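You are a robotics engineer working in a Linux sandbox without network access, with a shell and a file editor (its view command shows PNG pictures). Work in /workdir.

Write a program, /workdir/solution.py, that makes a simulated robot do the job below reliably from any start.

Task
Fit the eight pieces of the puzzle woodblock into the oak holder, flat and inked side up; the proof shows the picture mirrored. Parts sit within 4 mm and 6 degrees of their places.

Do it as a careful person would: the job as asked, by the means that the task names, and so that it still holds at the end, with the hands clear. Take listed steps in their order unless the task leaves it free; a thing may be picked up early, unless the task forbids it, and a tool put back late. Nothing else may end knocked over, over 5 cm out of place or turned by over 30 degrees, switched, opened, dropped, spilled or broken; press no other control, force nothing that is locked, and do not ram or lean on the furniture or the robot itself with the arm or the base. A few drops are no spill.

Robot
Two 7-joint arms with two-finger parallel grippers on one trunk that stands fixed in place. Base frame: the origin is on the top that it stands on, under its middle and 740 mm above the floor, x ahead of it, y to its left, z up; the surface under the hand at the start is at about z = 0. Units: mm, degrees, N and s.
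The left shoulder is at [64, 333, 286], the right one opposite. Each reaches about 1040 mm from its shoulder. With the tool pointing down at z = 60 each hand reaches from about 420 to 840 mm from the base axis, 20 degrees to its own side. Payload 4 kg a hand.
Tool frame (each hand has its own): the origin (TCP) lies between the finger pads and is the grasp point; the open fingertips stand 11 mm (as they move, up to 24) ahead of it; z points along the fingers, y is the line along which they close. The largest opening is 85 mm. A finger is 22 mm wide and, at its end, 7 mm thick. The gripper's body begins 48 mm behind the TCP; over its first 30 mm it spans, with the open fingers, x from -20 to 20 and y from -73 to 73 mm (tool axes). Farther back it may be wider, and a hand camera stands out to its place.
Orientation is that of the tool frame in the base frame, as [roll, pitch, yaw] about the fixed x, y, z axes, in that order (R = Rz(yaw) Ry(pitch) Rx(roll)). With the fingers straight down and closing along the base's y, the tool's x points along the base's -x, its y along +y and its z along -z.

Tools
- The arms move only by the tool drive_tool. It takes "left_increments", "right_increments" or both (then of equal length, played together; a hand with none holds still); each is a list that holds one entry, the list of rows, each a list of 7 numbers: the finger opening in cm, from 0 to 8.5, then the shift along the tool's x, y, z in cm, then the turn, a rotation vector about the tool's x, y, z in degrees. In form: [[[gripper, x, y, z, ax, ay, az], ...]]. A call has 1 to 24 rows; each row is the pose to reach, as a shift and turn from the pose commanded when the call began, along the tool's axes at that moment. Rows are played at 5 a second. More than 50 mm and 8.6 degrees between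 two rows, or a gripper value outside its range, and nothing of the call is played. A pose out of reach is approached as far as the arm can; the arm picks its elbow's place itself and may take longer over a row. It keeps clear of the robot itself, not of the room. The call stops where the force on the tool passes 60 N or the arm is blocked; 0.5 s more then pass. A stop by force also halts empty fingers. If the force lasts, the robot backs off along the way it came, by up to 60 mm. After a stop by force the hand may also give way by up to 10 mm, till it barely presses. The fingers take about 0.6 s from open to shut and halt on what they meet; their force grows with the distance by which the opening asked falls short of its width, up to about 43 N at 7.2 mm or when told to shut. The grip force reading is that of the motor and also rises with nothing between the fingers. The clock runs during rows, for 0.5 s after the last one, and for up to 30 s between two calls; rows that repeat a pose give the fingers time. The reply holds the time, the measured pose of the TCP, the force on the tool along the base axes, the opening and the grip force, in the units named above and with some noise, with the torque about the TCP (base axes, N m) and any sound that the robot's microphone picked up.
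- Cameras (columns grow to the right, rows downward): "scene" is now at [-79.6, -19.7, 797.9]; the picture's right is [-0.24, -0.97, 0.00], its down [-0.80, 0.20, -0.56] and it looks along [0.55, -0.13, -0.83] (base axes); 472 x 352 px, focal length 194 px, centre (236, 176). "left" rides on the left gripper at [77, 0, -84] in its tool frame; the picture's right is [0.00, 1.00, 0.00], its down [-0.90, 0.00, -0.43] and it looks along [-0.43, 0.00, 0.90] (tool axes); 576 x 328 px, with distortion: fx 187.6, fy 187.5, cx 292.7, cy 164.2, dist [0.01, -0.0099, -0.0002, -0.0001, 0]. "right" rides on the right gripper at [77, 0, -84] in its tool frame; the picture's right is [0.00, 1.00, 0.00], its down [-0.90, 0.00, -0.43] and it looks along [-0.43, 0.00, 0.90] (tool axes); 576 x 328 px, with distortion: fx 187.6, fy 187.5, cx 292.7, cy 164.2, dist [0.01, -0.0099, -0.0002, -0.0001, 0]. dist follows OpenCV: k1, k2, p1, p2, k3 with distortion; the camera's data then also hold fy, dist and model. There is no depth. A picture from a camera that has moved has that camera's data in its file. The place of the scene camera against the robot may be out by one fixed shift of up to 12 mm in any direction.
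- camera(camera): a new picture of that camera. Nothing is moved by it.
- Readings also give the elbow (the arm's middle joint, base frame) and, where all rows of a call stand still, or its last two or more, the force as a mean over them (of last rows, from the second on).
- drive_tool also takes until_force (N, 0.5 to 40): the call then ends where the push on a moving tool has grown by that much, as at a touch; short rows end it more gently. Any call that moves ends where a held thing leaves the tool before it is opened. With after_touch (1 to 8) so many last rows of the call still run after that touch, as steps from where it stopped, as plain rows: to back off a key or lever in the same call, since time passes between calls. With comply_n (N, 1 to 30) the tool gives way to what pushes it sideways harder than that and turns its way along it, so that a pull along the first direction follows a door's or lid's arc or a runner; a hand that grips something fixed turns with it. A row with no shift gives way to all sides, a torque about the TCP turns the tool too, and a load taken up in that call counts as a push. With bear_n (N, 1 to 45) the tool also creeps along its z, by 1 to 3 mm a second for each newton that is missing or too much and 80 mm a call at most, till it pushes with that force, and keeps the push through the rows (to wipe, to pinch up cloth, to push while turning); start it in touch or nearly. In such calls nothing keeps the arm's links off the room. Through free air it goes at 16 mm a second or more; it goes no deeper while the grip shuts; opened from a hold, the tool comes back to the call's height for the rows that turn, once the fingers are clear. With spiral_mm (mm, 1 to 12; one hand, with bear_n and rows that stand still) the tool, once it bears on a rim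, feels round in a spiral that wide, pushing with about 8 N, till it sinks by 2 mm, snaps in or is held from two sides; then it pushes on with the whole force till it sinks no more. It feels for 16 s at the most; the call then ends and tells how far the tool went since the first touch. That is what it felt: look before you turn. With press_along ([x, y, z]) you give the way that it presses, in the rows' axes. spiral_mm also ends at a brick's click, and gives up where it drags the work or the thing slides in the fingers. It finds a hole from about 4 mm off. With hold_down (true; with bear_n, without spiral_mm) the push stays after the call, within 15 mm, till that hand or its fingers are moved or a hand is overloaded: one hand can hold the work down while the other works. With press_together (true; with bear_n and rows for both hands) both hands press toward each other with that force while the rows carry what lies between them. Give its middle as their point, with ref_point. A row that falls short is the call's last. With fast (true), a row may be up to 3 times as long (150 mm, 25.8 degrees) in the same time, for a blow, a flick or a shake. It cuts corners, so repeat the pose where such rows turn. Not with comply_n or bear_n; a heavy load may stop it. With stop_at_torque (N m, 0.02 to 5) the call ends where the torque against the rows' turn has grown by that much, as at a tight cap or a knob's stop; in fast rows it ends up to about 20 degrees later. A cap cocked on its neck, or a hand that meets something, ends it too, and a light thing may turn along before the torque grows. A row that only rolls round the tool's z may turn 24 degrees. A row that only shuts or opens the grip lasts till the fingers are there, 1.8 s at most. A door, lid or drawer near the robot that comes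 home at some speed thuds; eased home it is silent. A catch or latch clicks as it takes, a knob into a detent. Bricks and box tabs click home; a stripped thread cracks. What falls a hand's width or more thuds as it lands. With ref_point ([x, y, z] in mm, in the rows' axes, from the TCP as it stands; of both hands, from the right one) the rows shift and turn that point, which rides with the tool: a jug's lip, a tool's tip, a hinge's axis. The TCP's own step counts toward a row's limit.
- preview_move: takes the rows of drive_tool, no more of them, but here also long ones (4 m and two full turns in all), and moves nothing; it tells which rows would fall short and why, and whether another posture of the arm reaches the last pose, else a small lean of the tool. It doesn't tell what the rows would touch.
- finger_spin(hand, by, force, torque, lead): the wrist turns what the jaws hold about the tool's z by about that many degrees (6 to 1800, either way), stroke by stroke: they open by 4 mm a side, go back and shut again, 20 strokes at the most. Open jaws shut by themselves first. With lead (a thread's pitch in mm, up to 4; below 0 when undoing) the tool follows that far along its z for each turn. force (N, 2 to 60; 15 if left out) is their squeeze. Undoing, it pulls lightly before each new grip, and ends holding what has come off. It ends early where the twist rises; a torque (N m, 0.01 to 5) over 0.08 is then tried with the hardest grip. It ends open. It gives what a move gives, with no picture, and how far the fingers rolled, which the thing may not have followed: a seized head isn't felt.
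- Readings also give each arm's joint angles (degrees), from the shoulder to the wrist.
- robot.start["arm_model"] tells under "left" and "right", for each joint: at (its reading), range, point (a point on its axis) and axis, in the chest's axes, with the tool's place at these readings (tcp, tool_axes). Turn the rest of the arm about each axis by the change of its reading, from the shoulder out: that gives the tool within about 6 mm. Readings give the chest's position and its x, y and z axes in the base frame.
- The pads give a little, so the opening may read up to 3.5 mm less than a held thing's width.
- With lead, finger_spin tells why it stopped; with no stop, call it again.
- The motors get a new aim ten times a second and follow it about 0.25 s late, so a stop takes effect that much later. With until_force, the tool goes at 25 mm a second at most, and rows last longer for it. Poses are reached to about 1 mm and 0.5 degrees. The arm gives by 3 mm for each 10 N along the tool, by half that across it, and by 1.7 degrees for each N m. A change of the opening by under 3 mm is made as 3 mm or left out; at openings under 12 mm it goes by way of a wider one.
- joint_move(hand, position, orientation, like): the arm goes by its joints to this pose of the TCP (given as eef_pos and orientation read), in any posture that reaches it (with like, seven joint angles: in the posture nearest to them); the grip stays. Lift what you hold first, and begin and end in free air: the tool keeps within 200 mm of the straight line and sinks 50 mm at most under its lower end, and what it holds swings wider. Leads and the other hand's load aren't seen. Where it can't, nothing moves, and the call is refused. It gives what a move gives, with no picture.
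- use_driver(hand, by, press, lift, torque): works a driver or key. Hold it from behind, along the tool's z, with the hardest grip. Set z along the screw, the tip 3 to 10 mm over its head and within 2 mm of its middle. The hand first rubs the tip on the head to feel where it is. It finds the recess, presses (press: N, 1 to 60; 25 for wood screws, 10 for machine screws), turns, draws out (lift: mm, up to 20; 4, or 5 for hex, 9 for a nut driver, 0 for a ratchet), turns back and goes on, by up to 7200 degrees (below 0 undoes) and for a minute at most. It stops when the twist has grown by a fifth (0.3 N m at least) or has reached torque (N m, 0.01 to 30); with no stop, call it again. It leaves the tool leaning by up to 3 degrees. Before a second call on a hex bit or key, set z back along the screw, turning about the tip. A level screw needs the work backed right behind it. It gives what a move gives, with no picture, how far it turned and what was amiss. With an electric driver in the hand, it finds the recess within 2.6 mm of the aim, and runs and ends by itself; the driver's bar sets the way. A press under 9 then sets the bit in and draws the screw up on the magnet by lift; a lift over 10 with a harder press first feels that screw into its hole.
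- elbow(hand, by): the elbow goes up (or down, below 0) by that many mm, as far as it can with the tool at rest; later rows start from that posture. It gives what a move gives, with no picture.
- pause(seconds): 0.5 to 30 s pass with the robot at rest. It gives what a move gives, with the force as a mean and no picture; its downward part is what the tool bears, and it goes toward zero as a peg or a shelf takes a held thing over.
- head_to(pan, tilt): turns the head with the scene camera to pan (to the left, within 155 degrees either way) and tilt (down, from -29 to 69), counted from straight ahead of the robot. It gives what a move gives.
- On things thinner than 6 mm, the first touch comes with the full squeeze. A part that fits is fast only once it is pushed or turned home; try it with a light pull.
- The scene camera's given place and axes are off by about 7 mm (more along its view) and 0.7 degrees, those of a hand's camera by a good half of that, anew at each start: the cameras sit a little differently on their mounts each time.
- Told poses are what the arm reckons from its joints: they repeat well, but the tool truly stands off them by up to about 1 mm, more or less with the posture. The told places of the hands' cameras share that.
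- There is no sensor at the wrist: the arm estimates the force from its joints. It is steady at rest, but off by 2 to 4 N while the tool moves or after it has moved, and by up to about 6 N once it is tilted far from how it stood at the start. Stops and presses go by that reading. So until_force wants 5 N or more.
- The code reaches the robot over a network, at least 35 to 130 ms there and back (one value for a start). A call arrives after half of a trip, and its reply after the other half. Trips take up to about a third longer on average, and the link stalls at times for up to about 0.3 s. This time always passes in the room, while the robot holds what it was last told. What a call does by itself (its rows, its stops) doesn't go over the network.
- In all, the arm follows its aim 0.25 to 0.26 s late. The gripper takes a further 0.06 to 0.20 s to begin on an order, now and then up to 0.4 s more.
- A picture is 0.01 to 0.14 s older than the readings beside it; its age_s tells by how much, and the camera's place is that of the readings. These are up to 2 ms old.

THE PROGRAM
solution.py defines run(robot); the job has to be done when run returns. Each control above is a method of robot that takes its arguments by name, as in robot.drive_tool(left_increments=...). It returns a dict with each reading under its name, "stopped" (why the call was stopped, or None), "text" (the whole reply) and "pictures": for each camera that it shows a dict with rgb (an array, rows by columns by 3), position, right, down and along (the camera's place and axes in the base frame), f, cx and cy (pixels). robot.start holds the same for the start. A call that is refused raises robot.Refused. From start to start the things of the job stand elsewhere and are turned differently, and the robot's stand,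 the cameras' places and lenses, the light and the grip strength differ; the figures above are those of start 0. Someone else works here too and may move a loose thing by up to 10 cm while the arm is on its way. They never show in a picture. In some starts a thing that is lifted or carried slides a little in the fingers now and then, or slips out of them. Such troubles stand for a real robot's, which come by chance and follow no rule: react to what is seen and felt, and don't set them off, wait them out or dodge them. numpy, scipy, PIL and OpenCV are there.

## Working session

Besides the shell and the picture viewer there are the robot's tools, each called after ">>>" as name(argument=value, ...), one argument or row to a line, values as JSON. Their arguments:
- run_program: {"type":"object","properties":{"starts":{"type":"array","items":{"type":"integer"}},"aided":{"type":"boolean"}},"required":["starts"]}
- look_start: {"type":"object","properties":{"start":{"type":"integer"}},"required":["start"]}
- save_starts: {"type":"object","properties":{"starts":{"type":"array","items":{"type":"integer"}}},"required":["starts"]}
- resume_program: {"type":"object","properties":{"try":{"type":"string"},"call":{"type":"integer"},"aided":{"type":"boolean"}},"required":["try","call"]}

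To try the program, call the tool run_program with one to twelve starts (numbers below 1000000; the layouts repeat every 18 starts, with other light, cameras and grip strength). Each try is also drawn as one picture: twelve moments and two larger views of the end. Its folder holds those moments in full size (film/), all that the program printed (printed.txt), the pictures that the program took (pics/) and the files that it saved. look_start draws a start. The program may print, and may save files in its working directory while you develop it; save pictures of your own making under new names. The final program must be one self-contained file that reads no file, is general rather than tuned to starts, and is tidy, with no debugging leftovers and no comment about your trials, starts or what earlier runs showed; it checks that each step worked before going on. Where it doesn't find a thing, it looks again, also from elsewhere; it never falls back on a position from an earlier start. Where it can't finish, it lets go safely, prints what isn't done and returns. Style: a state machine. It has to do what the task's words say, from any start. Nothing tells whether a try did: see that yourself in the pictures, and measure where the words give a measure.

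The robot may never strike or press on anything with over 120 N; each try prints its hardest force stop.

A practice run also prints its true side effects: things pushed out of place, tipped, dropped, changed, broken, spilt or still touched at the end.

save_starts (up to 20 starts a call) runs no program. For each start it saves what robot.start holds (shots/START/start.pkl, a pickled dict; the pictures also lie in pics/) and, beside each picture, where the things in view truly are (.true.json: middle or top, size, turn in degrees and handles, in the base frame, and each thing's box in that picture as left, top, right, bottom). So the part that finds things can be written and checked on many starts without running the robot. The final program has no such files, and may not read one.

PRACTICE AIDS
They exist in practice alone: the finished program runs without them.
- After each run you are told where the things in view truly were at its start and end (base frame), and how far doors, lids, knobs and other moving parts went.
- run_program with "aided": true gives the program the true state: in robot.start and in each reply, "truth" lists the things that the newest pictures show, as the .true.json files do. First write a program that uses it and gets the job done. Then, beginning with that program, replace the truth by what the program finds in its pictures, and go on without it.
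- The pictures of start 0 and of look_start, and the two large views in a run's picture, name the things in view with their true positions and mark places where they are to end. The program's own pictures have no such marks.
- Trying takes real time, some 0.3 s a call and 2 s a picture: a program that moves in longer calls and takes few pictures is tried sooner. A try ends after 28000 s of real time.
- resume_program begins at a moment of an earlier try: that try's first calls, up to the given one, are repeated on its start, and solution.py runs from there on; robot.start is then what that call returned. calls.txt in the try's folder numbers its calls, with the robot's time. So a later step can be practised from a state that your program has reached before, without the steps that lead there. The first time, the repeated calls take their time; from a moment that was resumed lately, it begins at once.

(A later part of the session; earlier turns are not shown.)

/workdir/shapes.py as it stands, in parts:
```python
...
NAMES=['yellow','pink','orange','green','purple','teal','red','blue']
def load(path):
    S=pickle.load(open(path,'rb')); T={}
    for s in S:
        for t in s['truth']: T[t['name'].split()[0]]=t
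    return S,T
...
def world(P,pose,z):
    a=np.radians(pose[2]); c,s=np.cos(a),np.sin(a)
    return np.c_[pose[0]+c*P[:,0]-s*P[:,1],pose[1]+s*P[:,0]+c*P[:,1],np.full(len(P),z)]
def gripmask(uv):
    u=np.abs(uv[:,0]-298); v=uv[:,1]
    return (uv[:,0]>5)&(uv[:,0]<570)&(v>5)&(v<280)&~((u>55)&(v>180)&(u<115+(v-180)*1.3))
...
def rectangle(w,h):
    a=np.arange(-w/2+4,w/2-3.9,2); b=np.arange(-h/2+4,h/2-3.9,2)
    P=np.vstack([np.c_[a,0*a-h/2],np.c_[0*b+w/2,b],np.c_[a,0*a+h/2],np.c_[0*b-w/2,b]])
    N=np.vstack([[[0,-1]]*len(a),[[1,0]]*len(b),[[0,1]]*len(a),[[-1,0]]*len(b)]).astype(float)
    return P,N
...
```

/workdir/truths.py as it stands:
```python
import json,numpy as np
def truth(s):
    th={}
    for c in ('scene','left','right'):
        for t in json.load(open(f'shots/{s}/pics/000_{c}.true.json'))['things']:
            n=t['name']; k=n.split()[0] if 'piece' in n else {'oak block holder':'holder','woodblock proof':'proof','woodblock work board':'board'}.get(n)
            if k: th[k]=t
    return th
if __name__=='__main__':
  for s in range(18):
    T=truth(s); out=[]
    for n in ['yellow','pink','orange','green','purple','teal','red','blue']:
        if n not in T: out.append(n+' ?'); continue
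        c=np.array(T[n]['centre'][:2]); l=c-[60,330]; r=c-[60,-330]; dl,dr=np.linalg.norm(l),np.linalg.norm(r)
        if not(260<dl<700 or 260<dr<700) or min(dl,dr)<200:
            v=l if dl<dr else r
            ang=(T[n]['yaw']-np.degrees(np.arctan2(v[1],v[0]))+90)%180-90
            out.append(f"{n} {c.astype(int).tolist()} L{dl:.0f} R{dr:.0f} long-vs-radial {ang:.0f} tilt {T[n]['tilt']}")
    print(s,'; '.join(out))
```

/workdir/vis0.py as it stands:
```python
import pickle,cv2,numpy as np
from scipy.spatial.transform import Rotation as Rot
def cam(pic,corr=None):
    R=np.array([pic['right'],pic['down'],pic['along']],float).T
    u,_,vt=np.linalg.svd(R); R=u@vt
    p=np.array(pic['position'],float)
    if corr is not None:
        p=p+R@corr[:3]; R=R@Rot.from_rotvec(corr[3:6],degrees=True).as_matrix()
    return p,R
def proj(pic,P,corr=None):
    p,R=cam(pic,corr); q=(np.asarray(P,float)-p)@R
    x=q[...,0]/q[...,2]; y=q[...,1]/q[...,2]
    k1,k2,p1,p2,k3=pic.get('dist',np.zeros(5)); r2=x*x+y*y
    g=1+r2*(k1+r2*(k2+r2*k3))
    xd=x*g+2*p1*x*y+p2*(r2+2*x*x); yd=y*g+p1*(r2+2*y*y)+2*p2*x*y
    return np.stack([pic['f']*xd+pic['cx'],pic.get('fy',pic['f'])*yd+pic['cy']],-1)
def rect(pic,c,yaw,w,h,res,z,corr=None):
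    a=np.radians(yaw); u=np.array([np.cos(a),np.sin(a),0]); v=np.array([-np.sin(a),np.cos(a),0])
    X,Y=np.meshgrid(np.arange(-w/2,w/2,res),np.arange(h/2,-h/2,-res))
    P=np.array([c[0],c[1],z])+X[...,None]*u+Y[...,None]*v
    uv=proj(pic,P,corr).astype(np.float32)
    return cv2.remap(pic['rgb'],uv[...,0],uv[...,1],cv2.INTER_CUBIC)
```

>>> run_program(
  starts=[3],
  aided=true,
)

```text
start 3: the program ran to its end; ended at 39 s after 39 calls; force stops 0; side effects: none; picture: runs/007_start3/film.png
truly, at the start (base frame, mm): orange woodblock piece middle [377.0, 373.0, 18.0], turned -104.0 degrees; yellow woodblock piece middle [350.0, 212.0, 18.0], turned -143.0 degrees; pink woodblock piece middle [416.0, -191.0, 18.0], turned -82.0 degrees; green woodblock piece middle [278.0, 350.0, 18.0], turned -140.0 degrees; purple woodblock piece middle [479.0, -289.0, 18.0], turned 11.0 degrees; teal woodblock piece middle [459.0, 259.0, 18.0], turned -90.0 degrees; blue woodblock piece middle [213.0, -302.0, 16.0], turned -15.0 degrees; red woodblock piece middle [340.0, -372.0, 18.0], turned -10.0 degrees; woodblock proof middle [600.0, -90.0, 120.0], turned -90.0 degrees; woodblock work board middle [360.0, 10.0, 5.0], turned -90.0 degrees; oak block holder middle [340.0, 10.0, 16.0], turned -90.0 degrees
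truly, at the end (base frame, mm): orange woodblock piece middle [377.0, 373.0, 18.0], turned -104.0 degrees; yellow woodblock piece middle [350.0, 212.0, 18.0], turned -143.0 degrees; pink woodblock piece middle [416.0, -191.0, 18.0], turned -82.0 degrees; green woodblock piece middle [278.0, 350.0, 18.0], turned -140.0 degrees; purple woodblock piece middle [479.0, -289.0, 18.0], turned 11.0 degrees; teal woodblock piece middle [313.0, -76.0, 32.0], turned -88.0 degrees; blue woodblock piece middle [213.0, -302.0, 16.0], turned -15.0 degrees; red woodblock piece middle [340.0, -372.0, 18.0], turned -10.0 degrees; oak block holder middle [340.0, 10.0, 16.0], turned -90.0 degrees; woodblock work board middle [360.0, 10.0, 5.0], turned -90.0 degrees; woodblock proof middle [600.0, -90.0, 120.0], turned -90.0 degrees
truly, parts that move: titanium white pail handle turns from -126 (shut) to 126 (open) degrees: 126 at the start, 126 to 126 on the way, 126 at the end
[53.4, 33.0, 2.4, 110.7, -2.3, 36.1, 40.6] [] 2.48
move left [318   2  62] err [1.1 0.1 0.2] [-0.1  0.  -0.1] None t 34.9 q [52.9, 34.7, 2.2, 110.9, -2.4, 34.3, 40.9] [] 0.8
move left [318   2  49] err [-0.1  0.   2.8] [ 0.   0.1 -0.1] stopped in row 7 (left hand): the force on the tool changed by as much as was asked; the commanded pose now lies on the row's line, as far along as the tool got t 37.1 q [53.0, 36.0, 2.0, 111.3, -2.3, 32.7, 40.7] [] 2.62
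t: 37.1
left_eef_pos: [317.9, 2.0, 51.8]
left_orientation: [179.9, 0.0, -90.1]
left_contact_force: [0.5, 0.6, -1.6]
left_torque: [0.13, 0.12, 0.05]
left_opening: 17.2
left_gripper_force: 38.4
left_joint angles: [53.0, 36.0, 2.0, 111.3, -2.3, 32.7, 40.7]
left_elbow: [212.9, 135.2, 626.2]
right_eef_pos: [400.3, -400.7, 279.3]
right_orientation: [179.9, 0.0, 180.0]
right_contact_force: [0.0, -0.3, -1.8]
right_torque: [0.1, -0.02, 0.09]
right_opening: 85.2
right_gripper_force: 0.2
right_joint angles: [36.8, 10.0, 57.6, 105.2, -9.1, 69.7, -156.4]
right_elbow: [128.0, -290.0, 699.0]
left joints allow a turn about the tool's z of: [200.0, -270.0]
chest position: [0.1, -0.0, 285.9]
chest axes: [[1.0, 0.0, 0.0], [0.0, 1.0, 0.0], [0.0, 0.0, 1.0]]
head pan, tilt: [-1.7, 62.9]
stopped in row 7 (left hand): the force on the tool changed by as much as was asked; the commanded pose now lies on the row's line, as far along as the tool got
move left [317.9   2.   51.8] err [ 0.1 -0.1  0. ] [0. 0. 0.] None t 38.2 q [53.0, 36.0, 2.0, 111.3, -2.3, 32.7, 40.7] [] 1.21
t: 38.2
left_eef_pos: [318.0, 1.9, 51.8]
left_orientation: [179.9, 0.0, -90.1]
left_contact_force: [0.5, 0.7, -1.1]
left_mean force: [0.51, 0.67, -1.2]
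left_torque: [0.07, 0.1, 0.03]
left_opening: 34.0
left_gripper_force: 0.1
left_joint angles: [53.0, 36.0, 2.0, 111.3, -2.3, 32.7, 40.7]
left_elbow: [212.9, 135.2, 626.2]
right_eef_pos: [400.3, -400.7, 279.3]
right_orientation: [179.9, 0.0, 180.0]
right_contact_force: [-0.1, -0.4, -1.7]
right_mean force: [-0.05, -0.37, -1.67]
right_torque: [0.13, -0.02, 0.08]
right_opening: 85.2
right_gripper_force: 0.0
right_joint angles: [36.8, 10.0, 57.6, 105.2, -9.1, 69.6, -156.4]
right_elbow: [128.0, -290.0, 699.0]
left joints allow a turn about the tool's z of: [200.0, -270.0]
chest position: [0.1, -0.0, 285.9]
chest axes: [[1.0, 0.0, 0.0], [0.0, 1.0, 0.0], [0.0, 0.0, 1.0]]
head pan, tilt: [-1.7, 62.9]
move left [318   2 100] err [ 0.1 -0.2  0.4] [-0.1  0.1 -0.1] None t 39.4 q [53.0, 30.4, 2.0, 109.1, -1.7, 40.6, 40.1] [] 1.42
```

```bash
cd /workdir; python3 - <<'E'
import pickle,cv2,numpy as np
S=pickle.load(open('runs/007_start3/shots.pkl','rb'))
for s in S: print(s['tag'],s['read']['left_opening'],[(t['centre'],t['yaw'],t['tilt']) for t in s['truth'] if 'teal' in t['name']])
ims=[s['pic']['rgb'][:,:,::-1] for s in S]
cv2.imwrite('v/a.png',np.vstack([np.hstack([ims[i] for i in r]) for r in ((0,2,3),(5,6,7),(8,10,11),(12,13,14))]))
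E
```

```text
open85 85.2 [([459.0, 259.0, 18.0], -90.0, 0)]
open60 60.4 [([459.0, 259.0, 18.0], -90.0, 0)]
open45 45.2 [([459.0, 259.0, 18.0], -90.0, 0)]
open30 30.4 [([459.0, 259.0, 18.0], -90.0, 0)]
open15 15.2 [([459.0, 259.0, 18.0], -90.0, 0)]
open0 0.0 [([459.0, 259.0, 18.0], -90.0, 0)]
pre 45.6 [([460.0, 209.0, 18.0], -90.0, 0)]
at 45.6 [([461.0, 173.0, 18.0], -90.0, 0)]
closed 17.2 [([457.0, 174.0, 18.0], -88.0, 0)]
lifted 17.2 [([457.0, 174.0, 49.0], -89.0, 0)]
over 17.2 [([311.0, -75.0, 50.0], -89.0, 0)]
low 17.2 [([313.0, -75.0, 36.0], -89.0, 0)]
in 17.2 [([313.0, -75.0, 32.0], -88.0, 5)]
open 34.0 [([313.0, -76.0, 32.0], -88.0, 2)]
after 34.0 [([313.0, -76.0, 32.0], -88.0, 0)]
```

View /workdir/v/a.png

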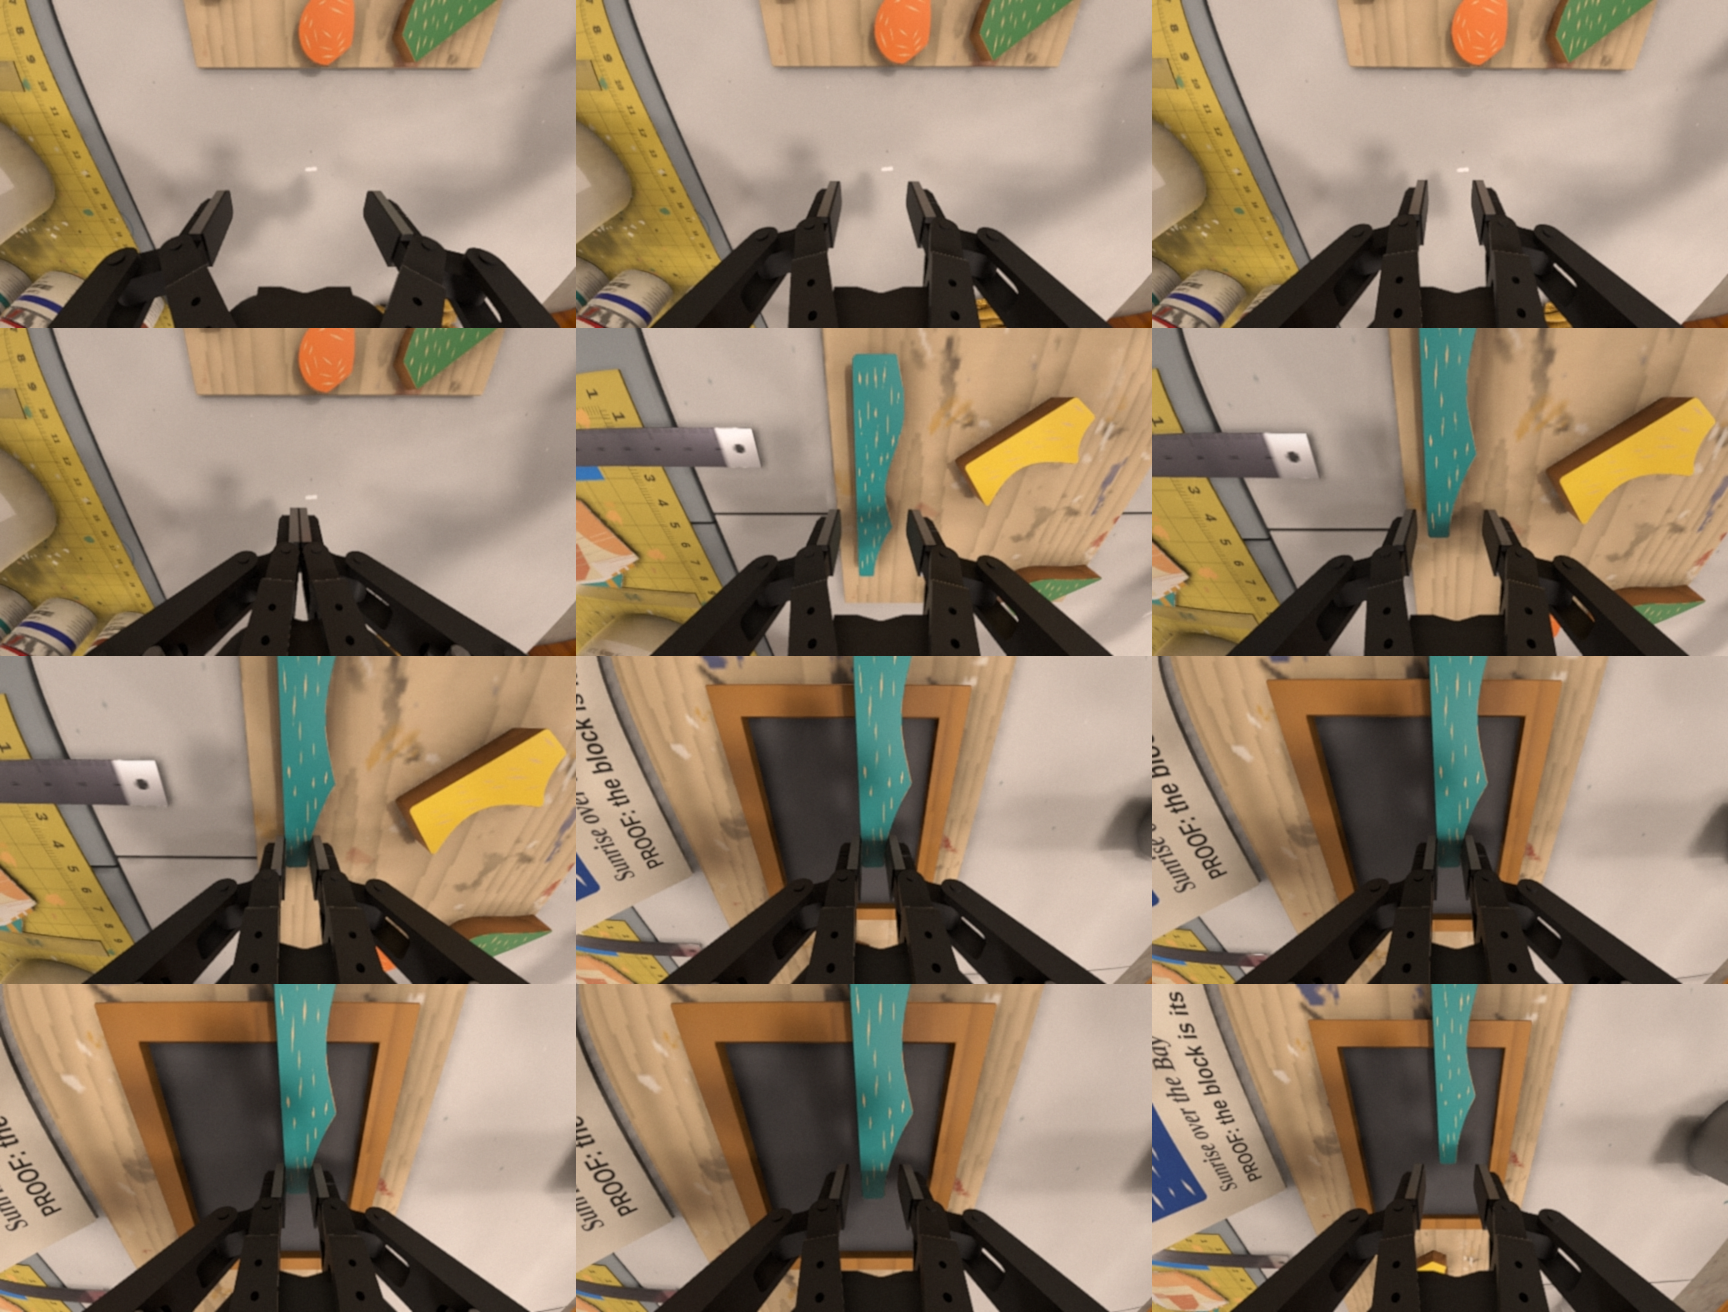

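```bash
cd /workdir; cat > colours.py <<'E'
from shapes import *
from truths import truth
A=pickle.load(open('assembly0.pkl','rb'))
def inner(P,m):
    g=np.mgrid[-95:95:3,-70:70:3].reshape(2,-1).T.astype(float); c=P.astype(np.float32).reshape(-1,1,2)
    return g[[cv2.pointPolygonTest(c,tuple(p),True)>m for p in g]]
I={n:inner(A[n],9)-(A[n].max(0)+A[n].min(0))/2 for n in NAMES}
I['rim']=rectangle(198,148)[0]; I['floor']=rectangle(100,60)[0]; I['wood']=rectangle(320,215)[0]
res={n:[] for n in I}; raw={n:[] for n in I}
def white(rgb):
    f=cv2.resize(rgb,None,fx=.25,fy=.25,interpolation=cv2.INTER_AREA).reshape(-1,3).astype(float)+1
    f=f[(f.min(1)>70)&(f.max(1)<250)]; l=np.log(f[:,[0,2]]/f[:,1:2]); c=np.zeros(2)
    for s in (0.12,0.08,0.05,0.04,0.04,0.04):
        w=np.exp(-((l-c)**2).sum(1)/2/s/s); c=(l*w[:,None]).sum(0)/w.sum()
    return np.exp([c[0],0,c[1]])
for s in range(18):
    d=pickle.load(open(f'shots/{s}/start.pkl','rb')); T=truth(s); line=[]
    for c,pic in d['pictures'].items():
        wb=white(pic['rgb']); line.append(np.round(wb[[0,2]],2).tolist())
        for n in I:
            t=T.get(n if n in NAMES else 'holder')
            if t is None: continue
            W=world(I[n],[*t['centre'][:2],t['yaw']],t['centre'][2]+(9 if n in NAMES else 7 if n=='rim' else -5)); p,R=cam(pic)
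            q=(W-p)@R
            if (q[:,2]<50).any() or (np.linalg.norm(q[:,:2],axis=1)/q[:,2]).max()>1.6 or np.linalg.norm(q,axis=1).mean()>(600 if c!='scene' else 1100): continue
            uv=proj(pic,W); 
            if c!='scene' and not gripmask(uv).all(): continue
            if (uv<0).any() or (uv[:,0]>pic['rgb'].shape[1]-1).any() or (uv[:,1]>pic['rgb'].shape[0]-1).any(): continue
            col=np.median(pic['rgb'][uv[:,1].round().astype(int),uv[:,0].round().astype(int)],0)
            if c!='scene': raw[n].append(col); res[n].append(col/wb)
    print(s,line)
for D in (raw,res):
  for n,v in D.items():
    v=np.array(v,np.float32); h=cv2.cvtColor(v[None]/255,cv2.COLOR_RGB2HSV)[0]
    if n in('red','pink'): h[:,0]=(h[:,0]+180)%360-180
    print(n,len(v),np.median(v,0).round(),'H',np.percentile(h[:,0],[0,10,50,90,100]).round(),'S',np.percentile(h[:,1],[0,10,50,100]).round(2),'V',np.percentile(h[:,2],[0,50,100]).round(2))
E
python3 colours.py
python3 - <<'E'
from shapes import *
S=pickle.load(open('runs/007_start3/shots.pkl','rb')); M,corr=pickle.load(open('shapes.pkl','rb'))
ims=[]
for s in [S[i] for i in (0,2,3,5)]:
    r=s['read']; p=np.array(r['left_eef_pos']); R=Rot.from_euler('xyz',r['left_orientation'],degrees=True).as_matrix()
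    Y,Z=np.meshgrid(np.arange(-100,100,.25),np.arange(40,-60,-.25))
    P=p+np.stack([0*Y+11,Y,Z],-1)@R.T
    uv=proj(s['pic'],P,corr[0,'left']).astype(np.float32); im=cv2.remap(s['pic']['rgb'],uv[...,0],uv[...,1],cv2.INTER_CUBIC); im=(255*(im/255)**0.6).astype(np.uint8)
    for y in range(-100,100,10): cv2.line(im,((y+100)*4,0),((y+100)*4,400),(0,0,255) if y%50 else (255,0,0))
    for z in range(-60,40,10): cv2.line(im,(0,(40-z)*4),(800,(40-z)*4),(0,0,255) if z%50 else (255,0,0))
    ims.append(im[:,:,::-1])
cv2.imwrite('v/a.png',np.vstack([np.hstack(ims[:2]),np.hstack(ims[2:])]))
E
```

```text
0 [[0.95, 1.01], [0.95, 0.99], [0.98, 1.0]]
1 [[0.97, 1.05], [0.93, 1.04], [0.98, 1.06]]
2 [[1.0, 0.97], [1.06, 0.93], [1.03, 0.99]]
3 [[1.08, 0.92], [1.06, 0.91], [1.11, 0.91]]
4 [[0.94, 1.01], [1.01, 0.96], [1.0, 1.0]]
5 [[0.96, 1.04], [0.98, 1.01], [0.99, 1.04]]
6 [[1.03, 0.98], [1.01, 0.95], [0.99, 1.04]]
7 [[1.06, 0.94], [1.02, 0.94], [1.02, 0.97]]
8 [[1.07, 0.95], [1.01, 0.98], [1.04, 1.0]]
9 [[0.99, 0.96], [1.01, 0.96], [1.0, 1.01]]
10 [[1.01, 0.98], [1.09, 0.92], [1.02, 0.97]]
11 [[1.02, 1.01], [0.99, 1.03], [1.02, 1.03]]
12 [[0.96, 1.03], [1.0, 1.0], [1.01, 1.0]]
13 [[1.02, 0.98], [1.03, 0.96], [1.03, 0.95]]
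14 [[0.99, 0.97], [1.02, 0.95], [1.04, 0.96]]
15 [[0.99, 0.96], [0.99, 0.99], [0.98, 1.02]]
16 [[1.03, 0.98], [0.98, 0.99], [0.98, 1.02]]
17 [[1.02, 0.96], [1.04, 0.96], [1.05, 0.95]]
yellow 16 [222. 190.  68.] H [45. 46. 48. 51. 60.] S [0.56 0.6  0.69 0.75] V [0.67 0.87 1.  ]
pink 24 [224. 146. 165.] H [-31. -22. -13.  -6.  -1.] S [0.28 0.32 0.34 0.41] V [0.65 0.88 1.  ]
orange 14 [224. 114.  51.] H [22. 23. 24. 25. 25.] S [0.74 0.74 0.78 0.81] V [0.76 0.88 1.  ]
green 5 [ 84. 138.  90.] H [123. 123. 125. 127. 127.] S [0.39 0.39 0.39 0.42] V [0.47 0.54 0.58]
purple 21 [108.  77. 148.] H [256. 262. 267. 278. 293.] S [0.39 0.42 0.47 0.52] V [0.38 0.58 0.73]
teal 18 [ 58. 134. 134.] H [173. 177. 182. 186. 187.] S [0.53 0.56 0.61 0.67] V [0.43 0.53 0.79]
red 14 [175.  58.  48.] H [1. 1. 4. 5. 7.] S [0.6  0.62 0.72 0.75] V [0.6  0.69 0.78]
blue 8 [ 59.  85. 150.] H [222. 222. 224. 224. 225.] S [0.52 0.57 0.62 0.66] V [0.52 0.59 0.68]
rim 8 [160. 120.  70.] H [30. 30. 32. 33. 33.] S [0.56 0.56 0.57 0.63] V [0.56 0.63 0.74]
floor 22 [82. 84. 88.] H [  0. 207. 225. 317. 336.] S [0.   0.03 0.07 0.23] V [0.27 0.35 0.48]
wood 1 [192. 167. 141.] H [31. 31. 31. 31. 31.] S [0.27 0.27 0.27 0.27] V [0.75 0.75 0.75]
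yellow 16 [220. 190.  68.] H [47. 47. 48. 50. 57.] S [0.57 0.62 0.69 0.73] V [0.65 0.86 1.03]
pink 24 [224. 146. 164.] H [-21. -19. -15. -12. -11.] S [0.3  0.32 0.34 0.39] V [0.67 0.88 1.03]
orange 14 [213. 114.  52.] H [23. 23. 24. 25. 25.] S [0.72 0.74 0.76 0.8 ] V [0.75 0.84 1.02]
green 5 [ 86. 138.  88.] H [121. 121. 125. 126. 127.] S [0.38 0.38 0.39 0.44] V [0.47 0.54 0.58]
purple 21 [110.  77. 149.] H [262. 263. 266. 270. 275.] S [0.42 0.45 0.49 0.51] V [0.42 0.58 0.69]
teal 18 [ 55. 134. 137.] H [178. 181. 182. 183. 185.] S [0.53 0.58 0.6  0.67] V [0.43 0.54 0.75]
red 14 [175.  58.  49.] H [0. 1. 3. 5. 6.] S [0.55 0.59 0.71 0.75] V [0.6  0.69 0.76]
blue 8 [ 58.  85. 152.] H [223. 223. 224. 225. 225.] S [0.56 0.59 0.64 0.66] V [0.52 0.59 0.71]
rim 8 [162. 120.  70.] H [32. 32. 32. 33. 33.] S [0.53 0.55 0.57 0.62] V [0.55 0.63 0.7 ]
floor 22 [82. 84. 91.] H [219. 223. 228. 235. 240.] S [0.04 0.05 0.08 0.14] V [0.27 0.36 0.46]
wood 1 [190. 167. 147.] H [28. 28. 28. 28. 28.] S [0.23 0.23 0.23 0.23] V [0.74 0.74 0.74]
```

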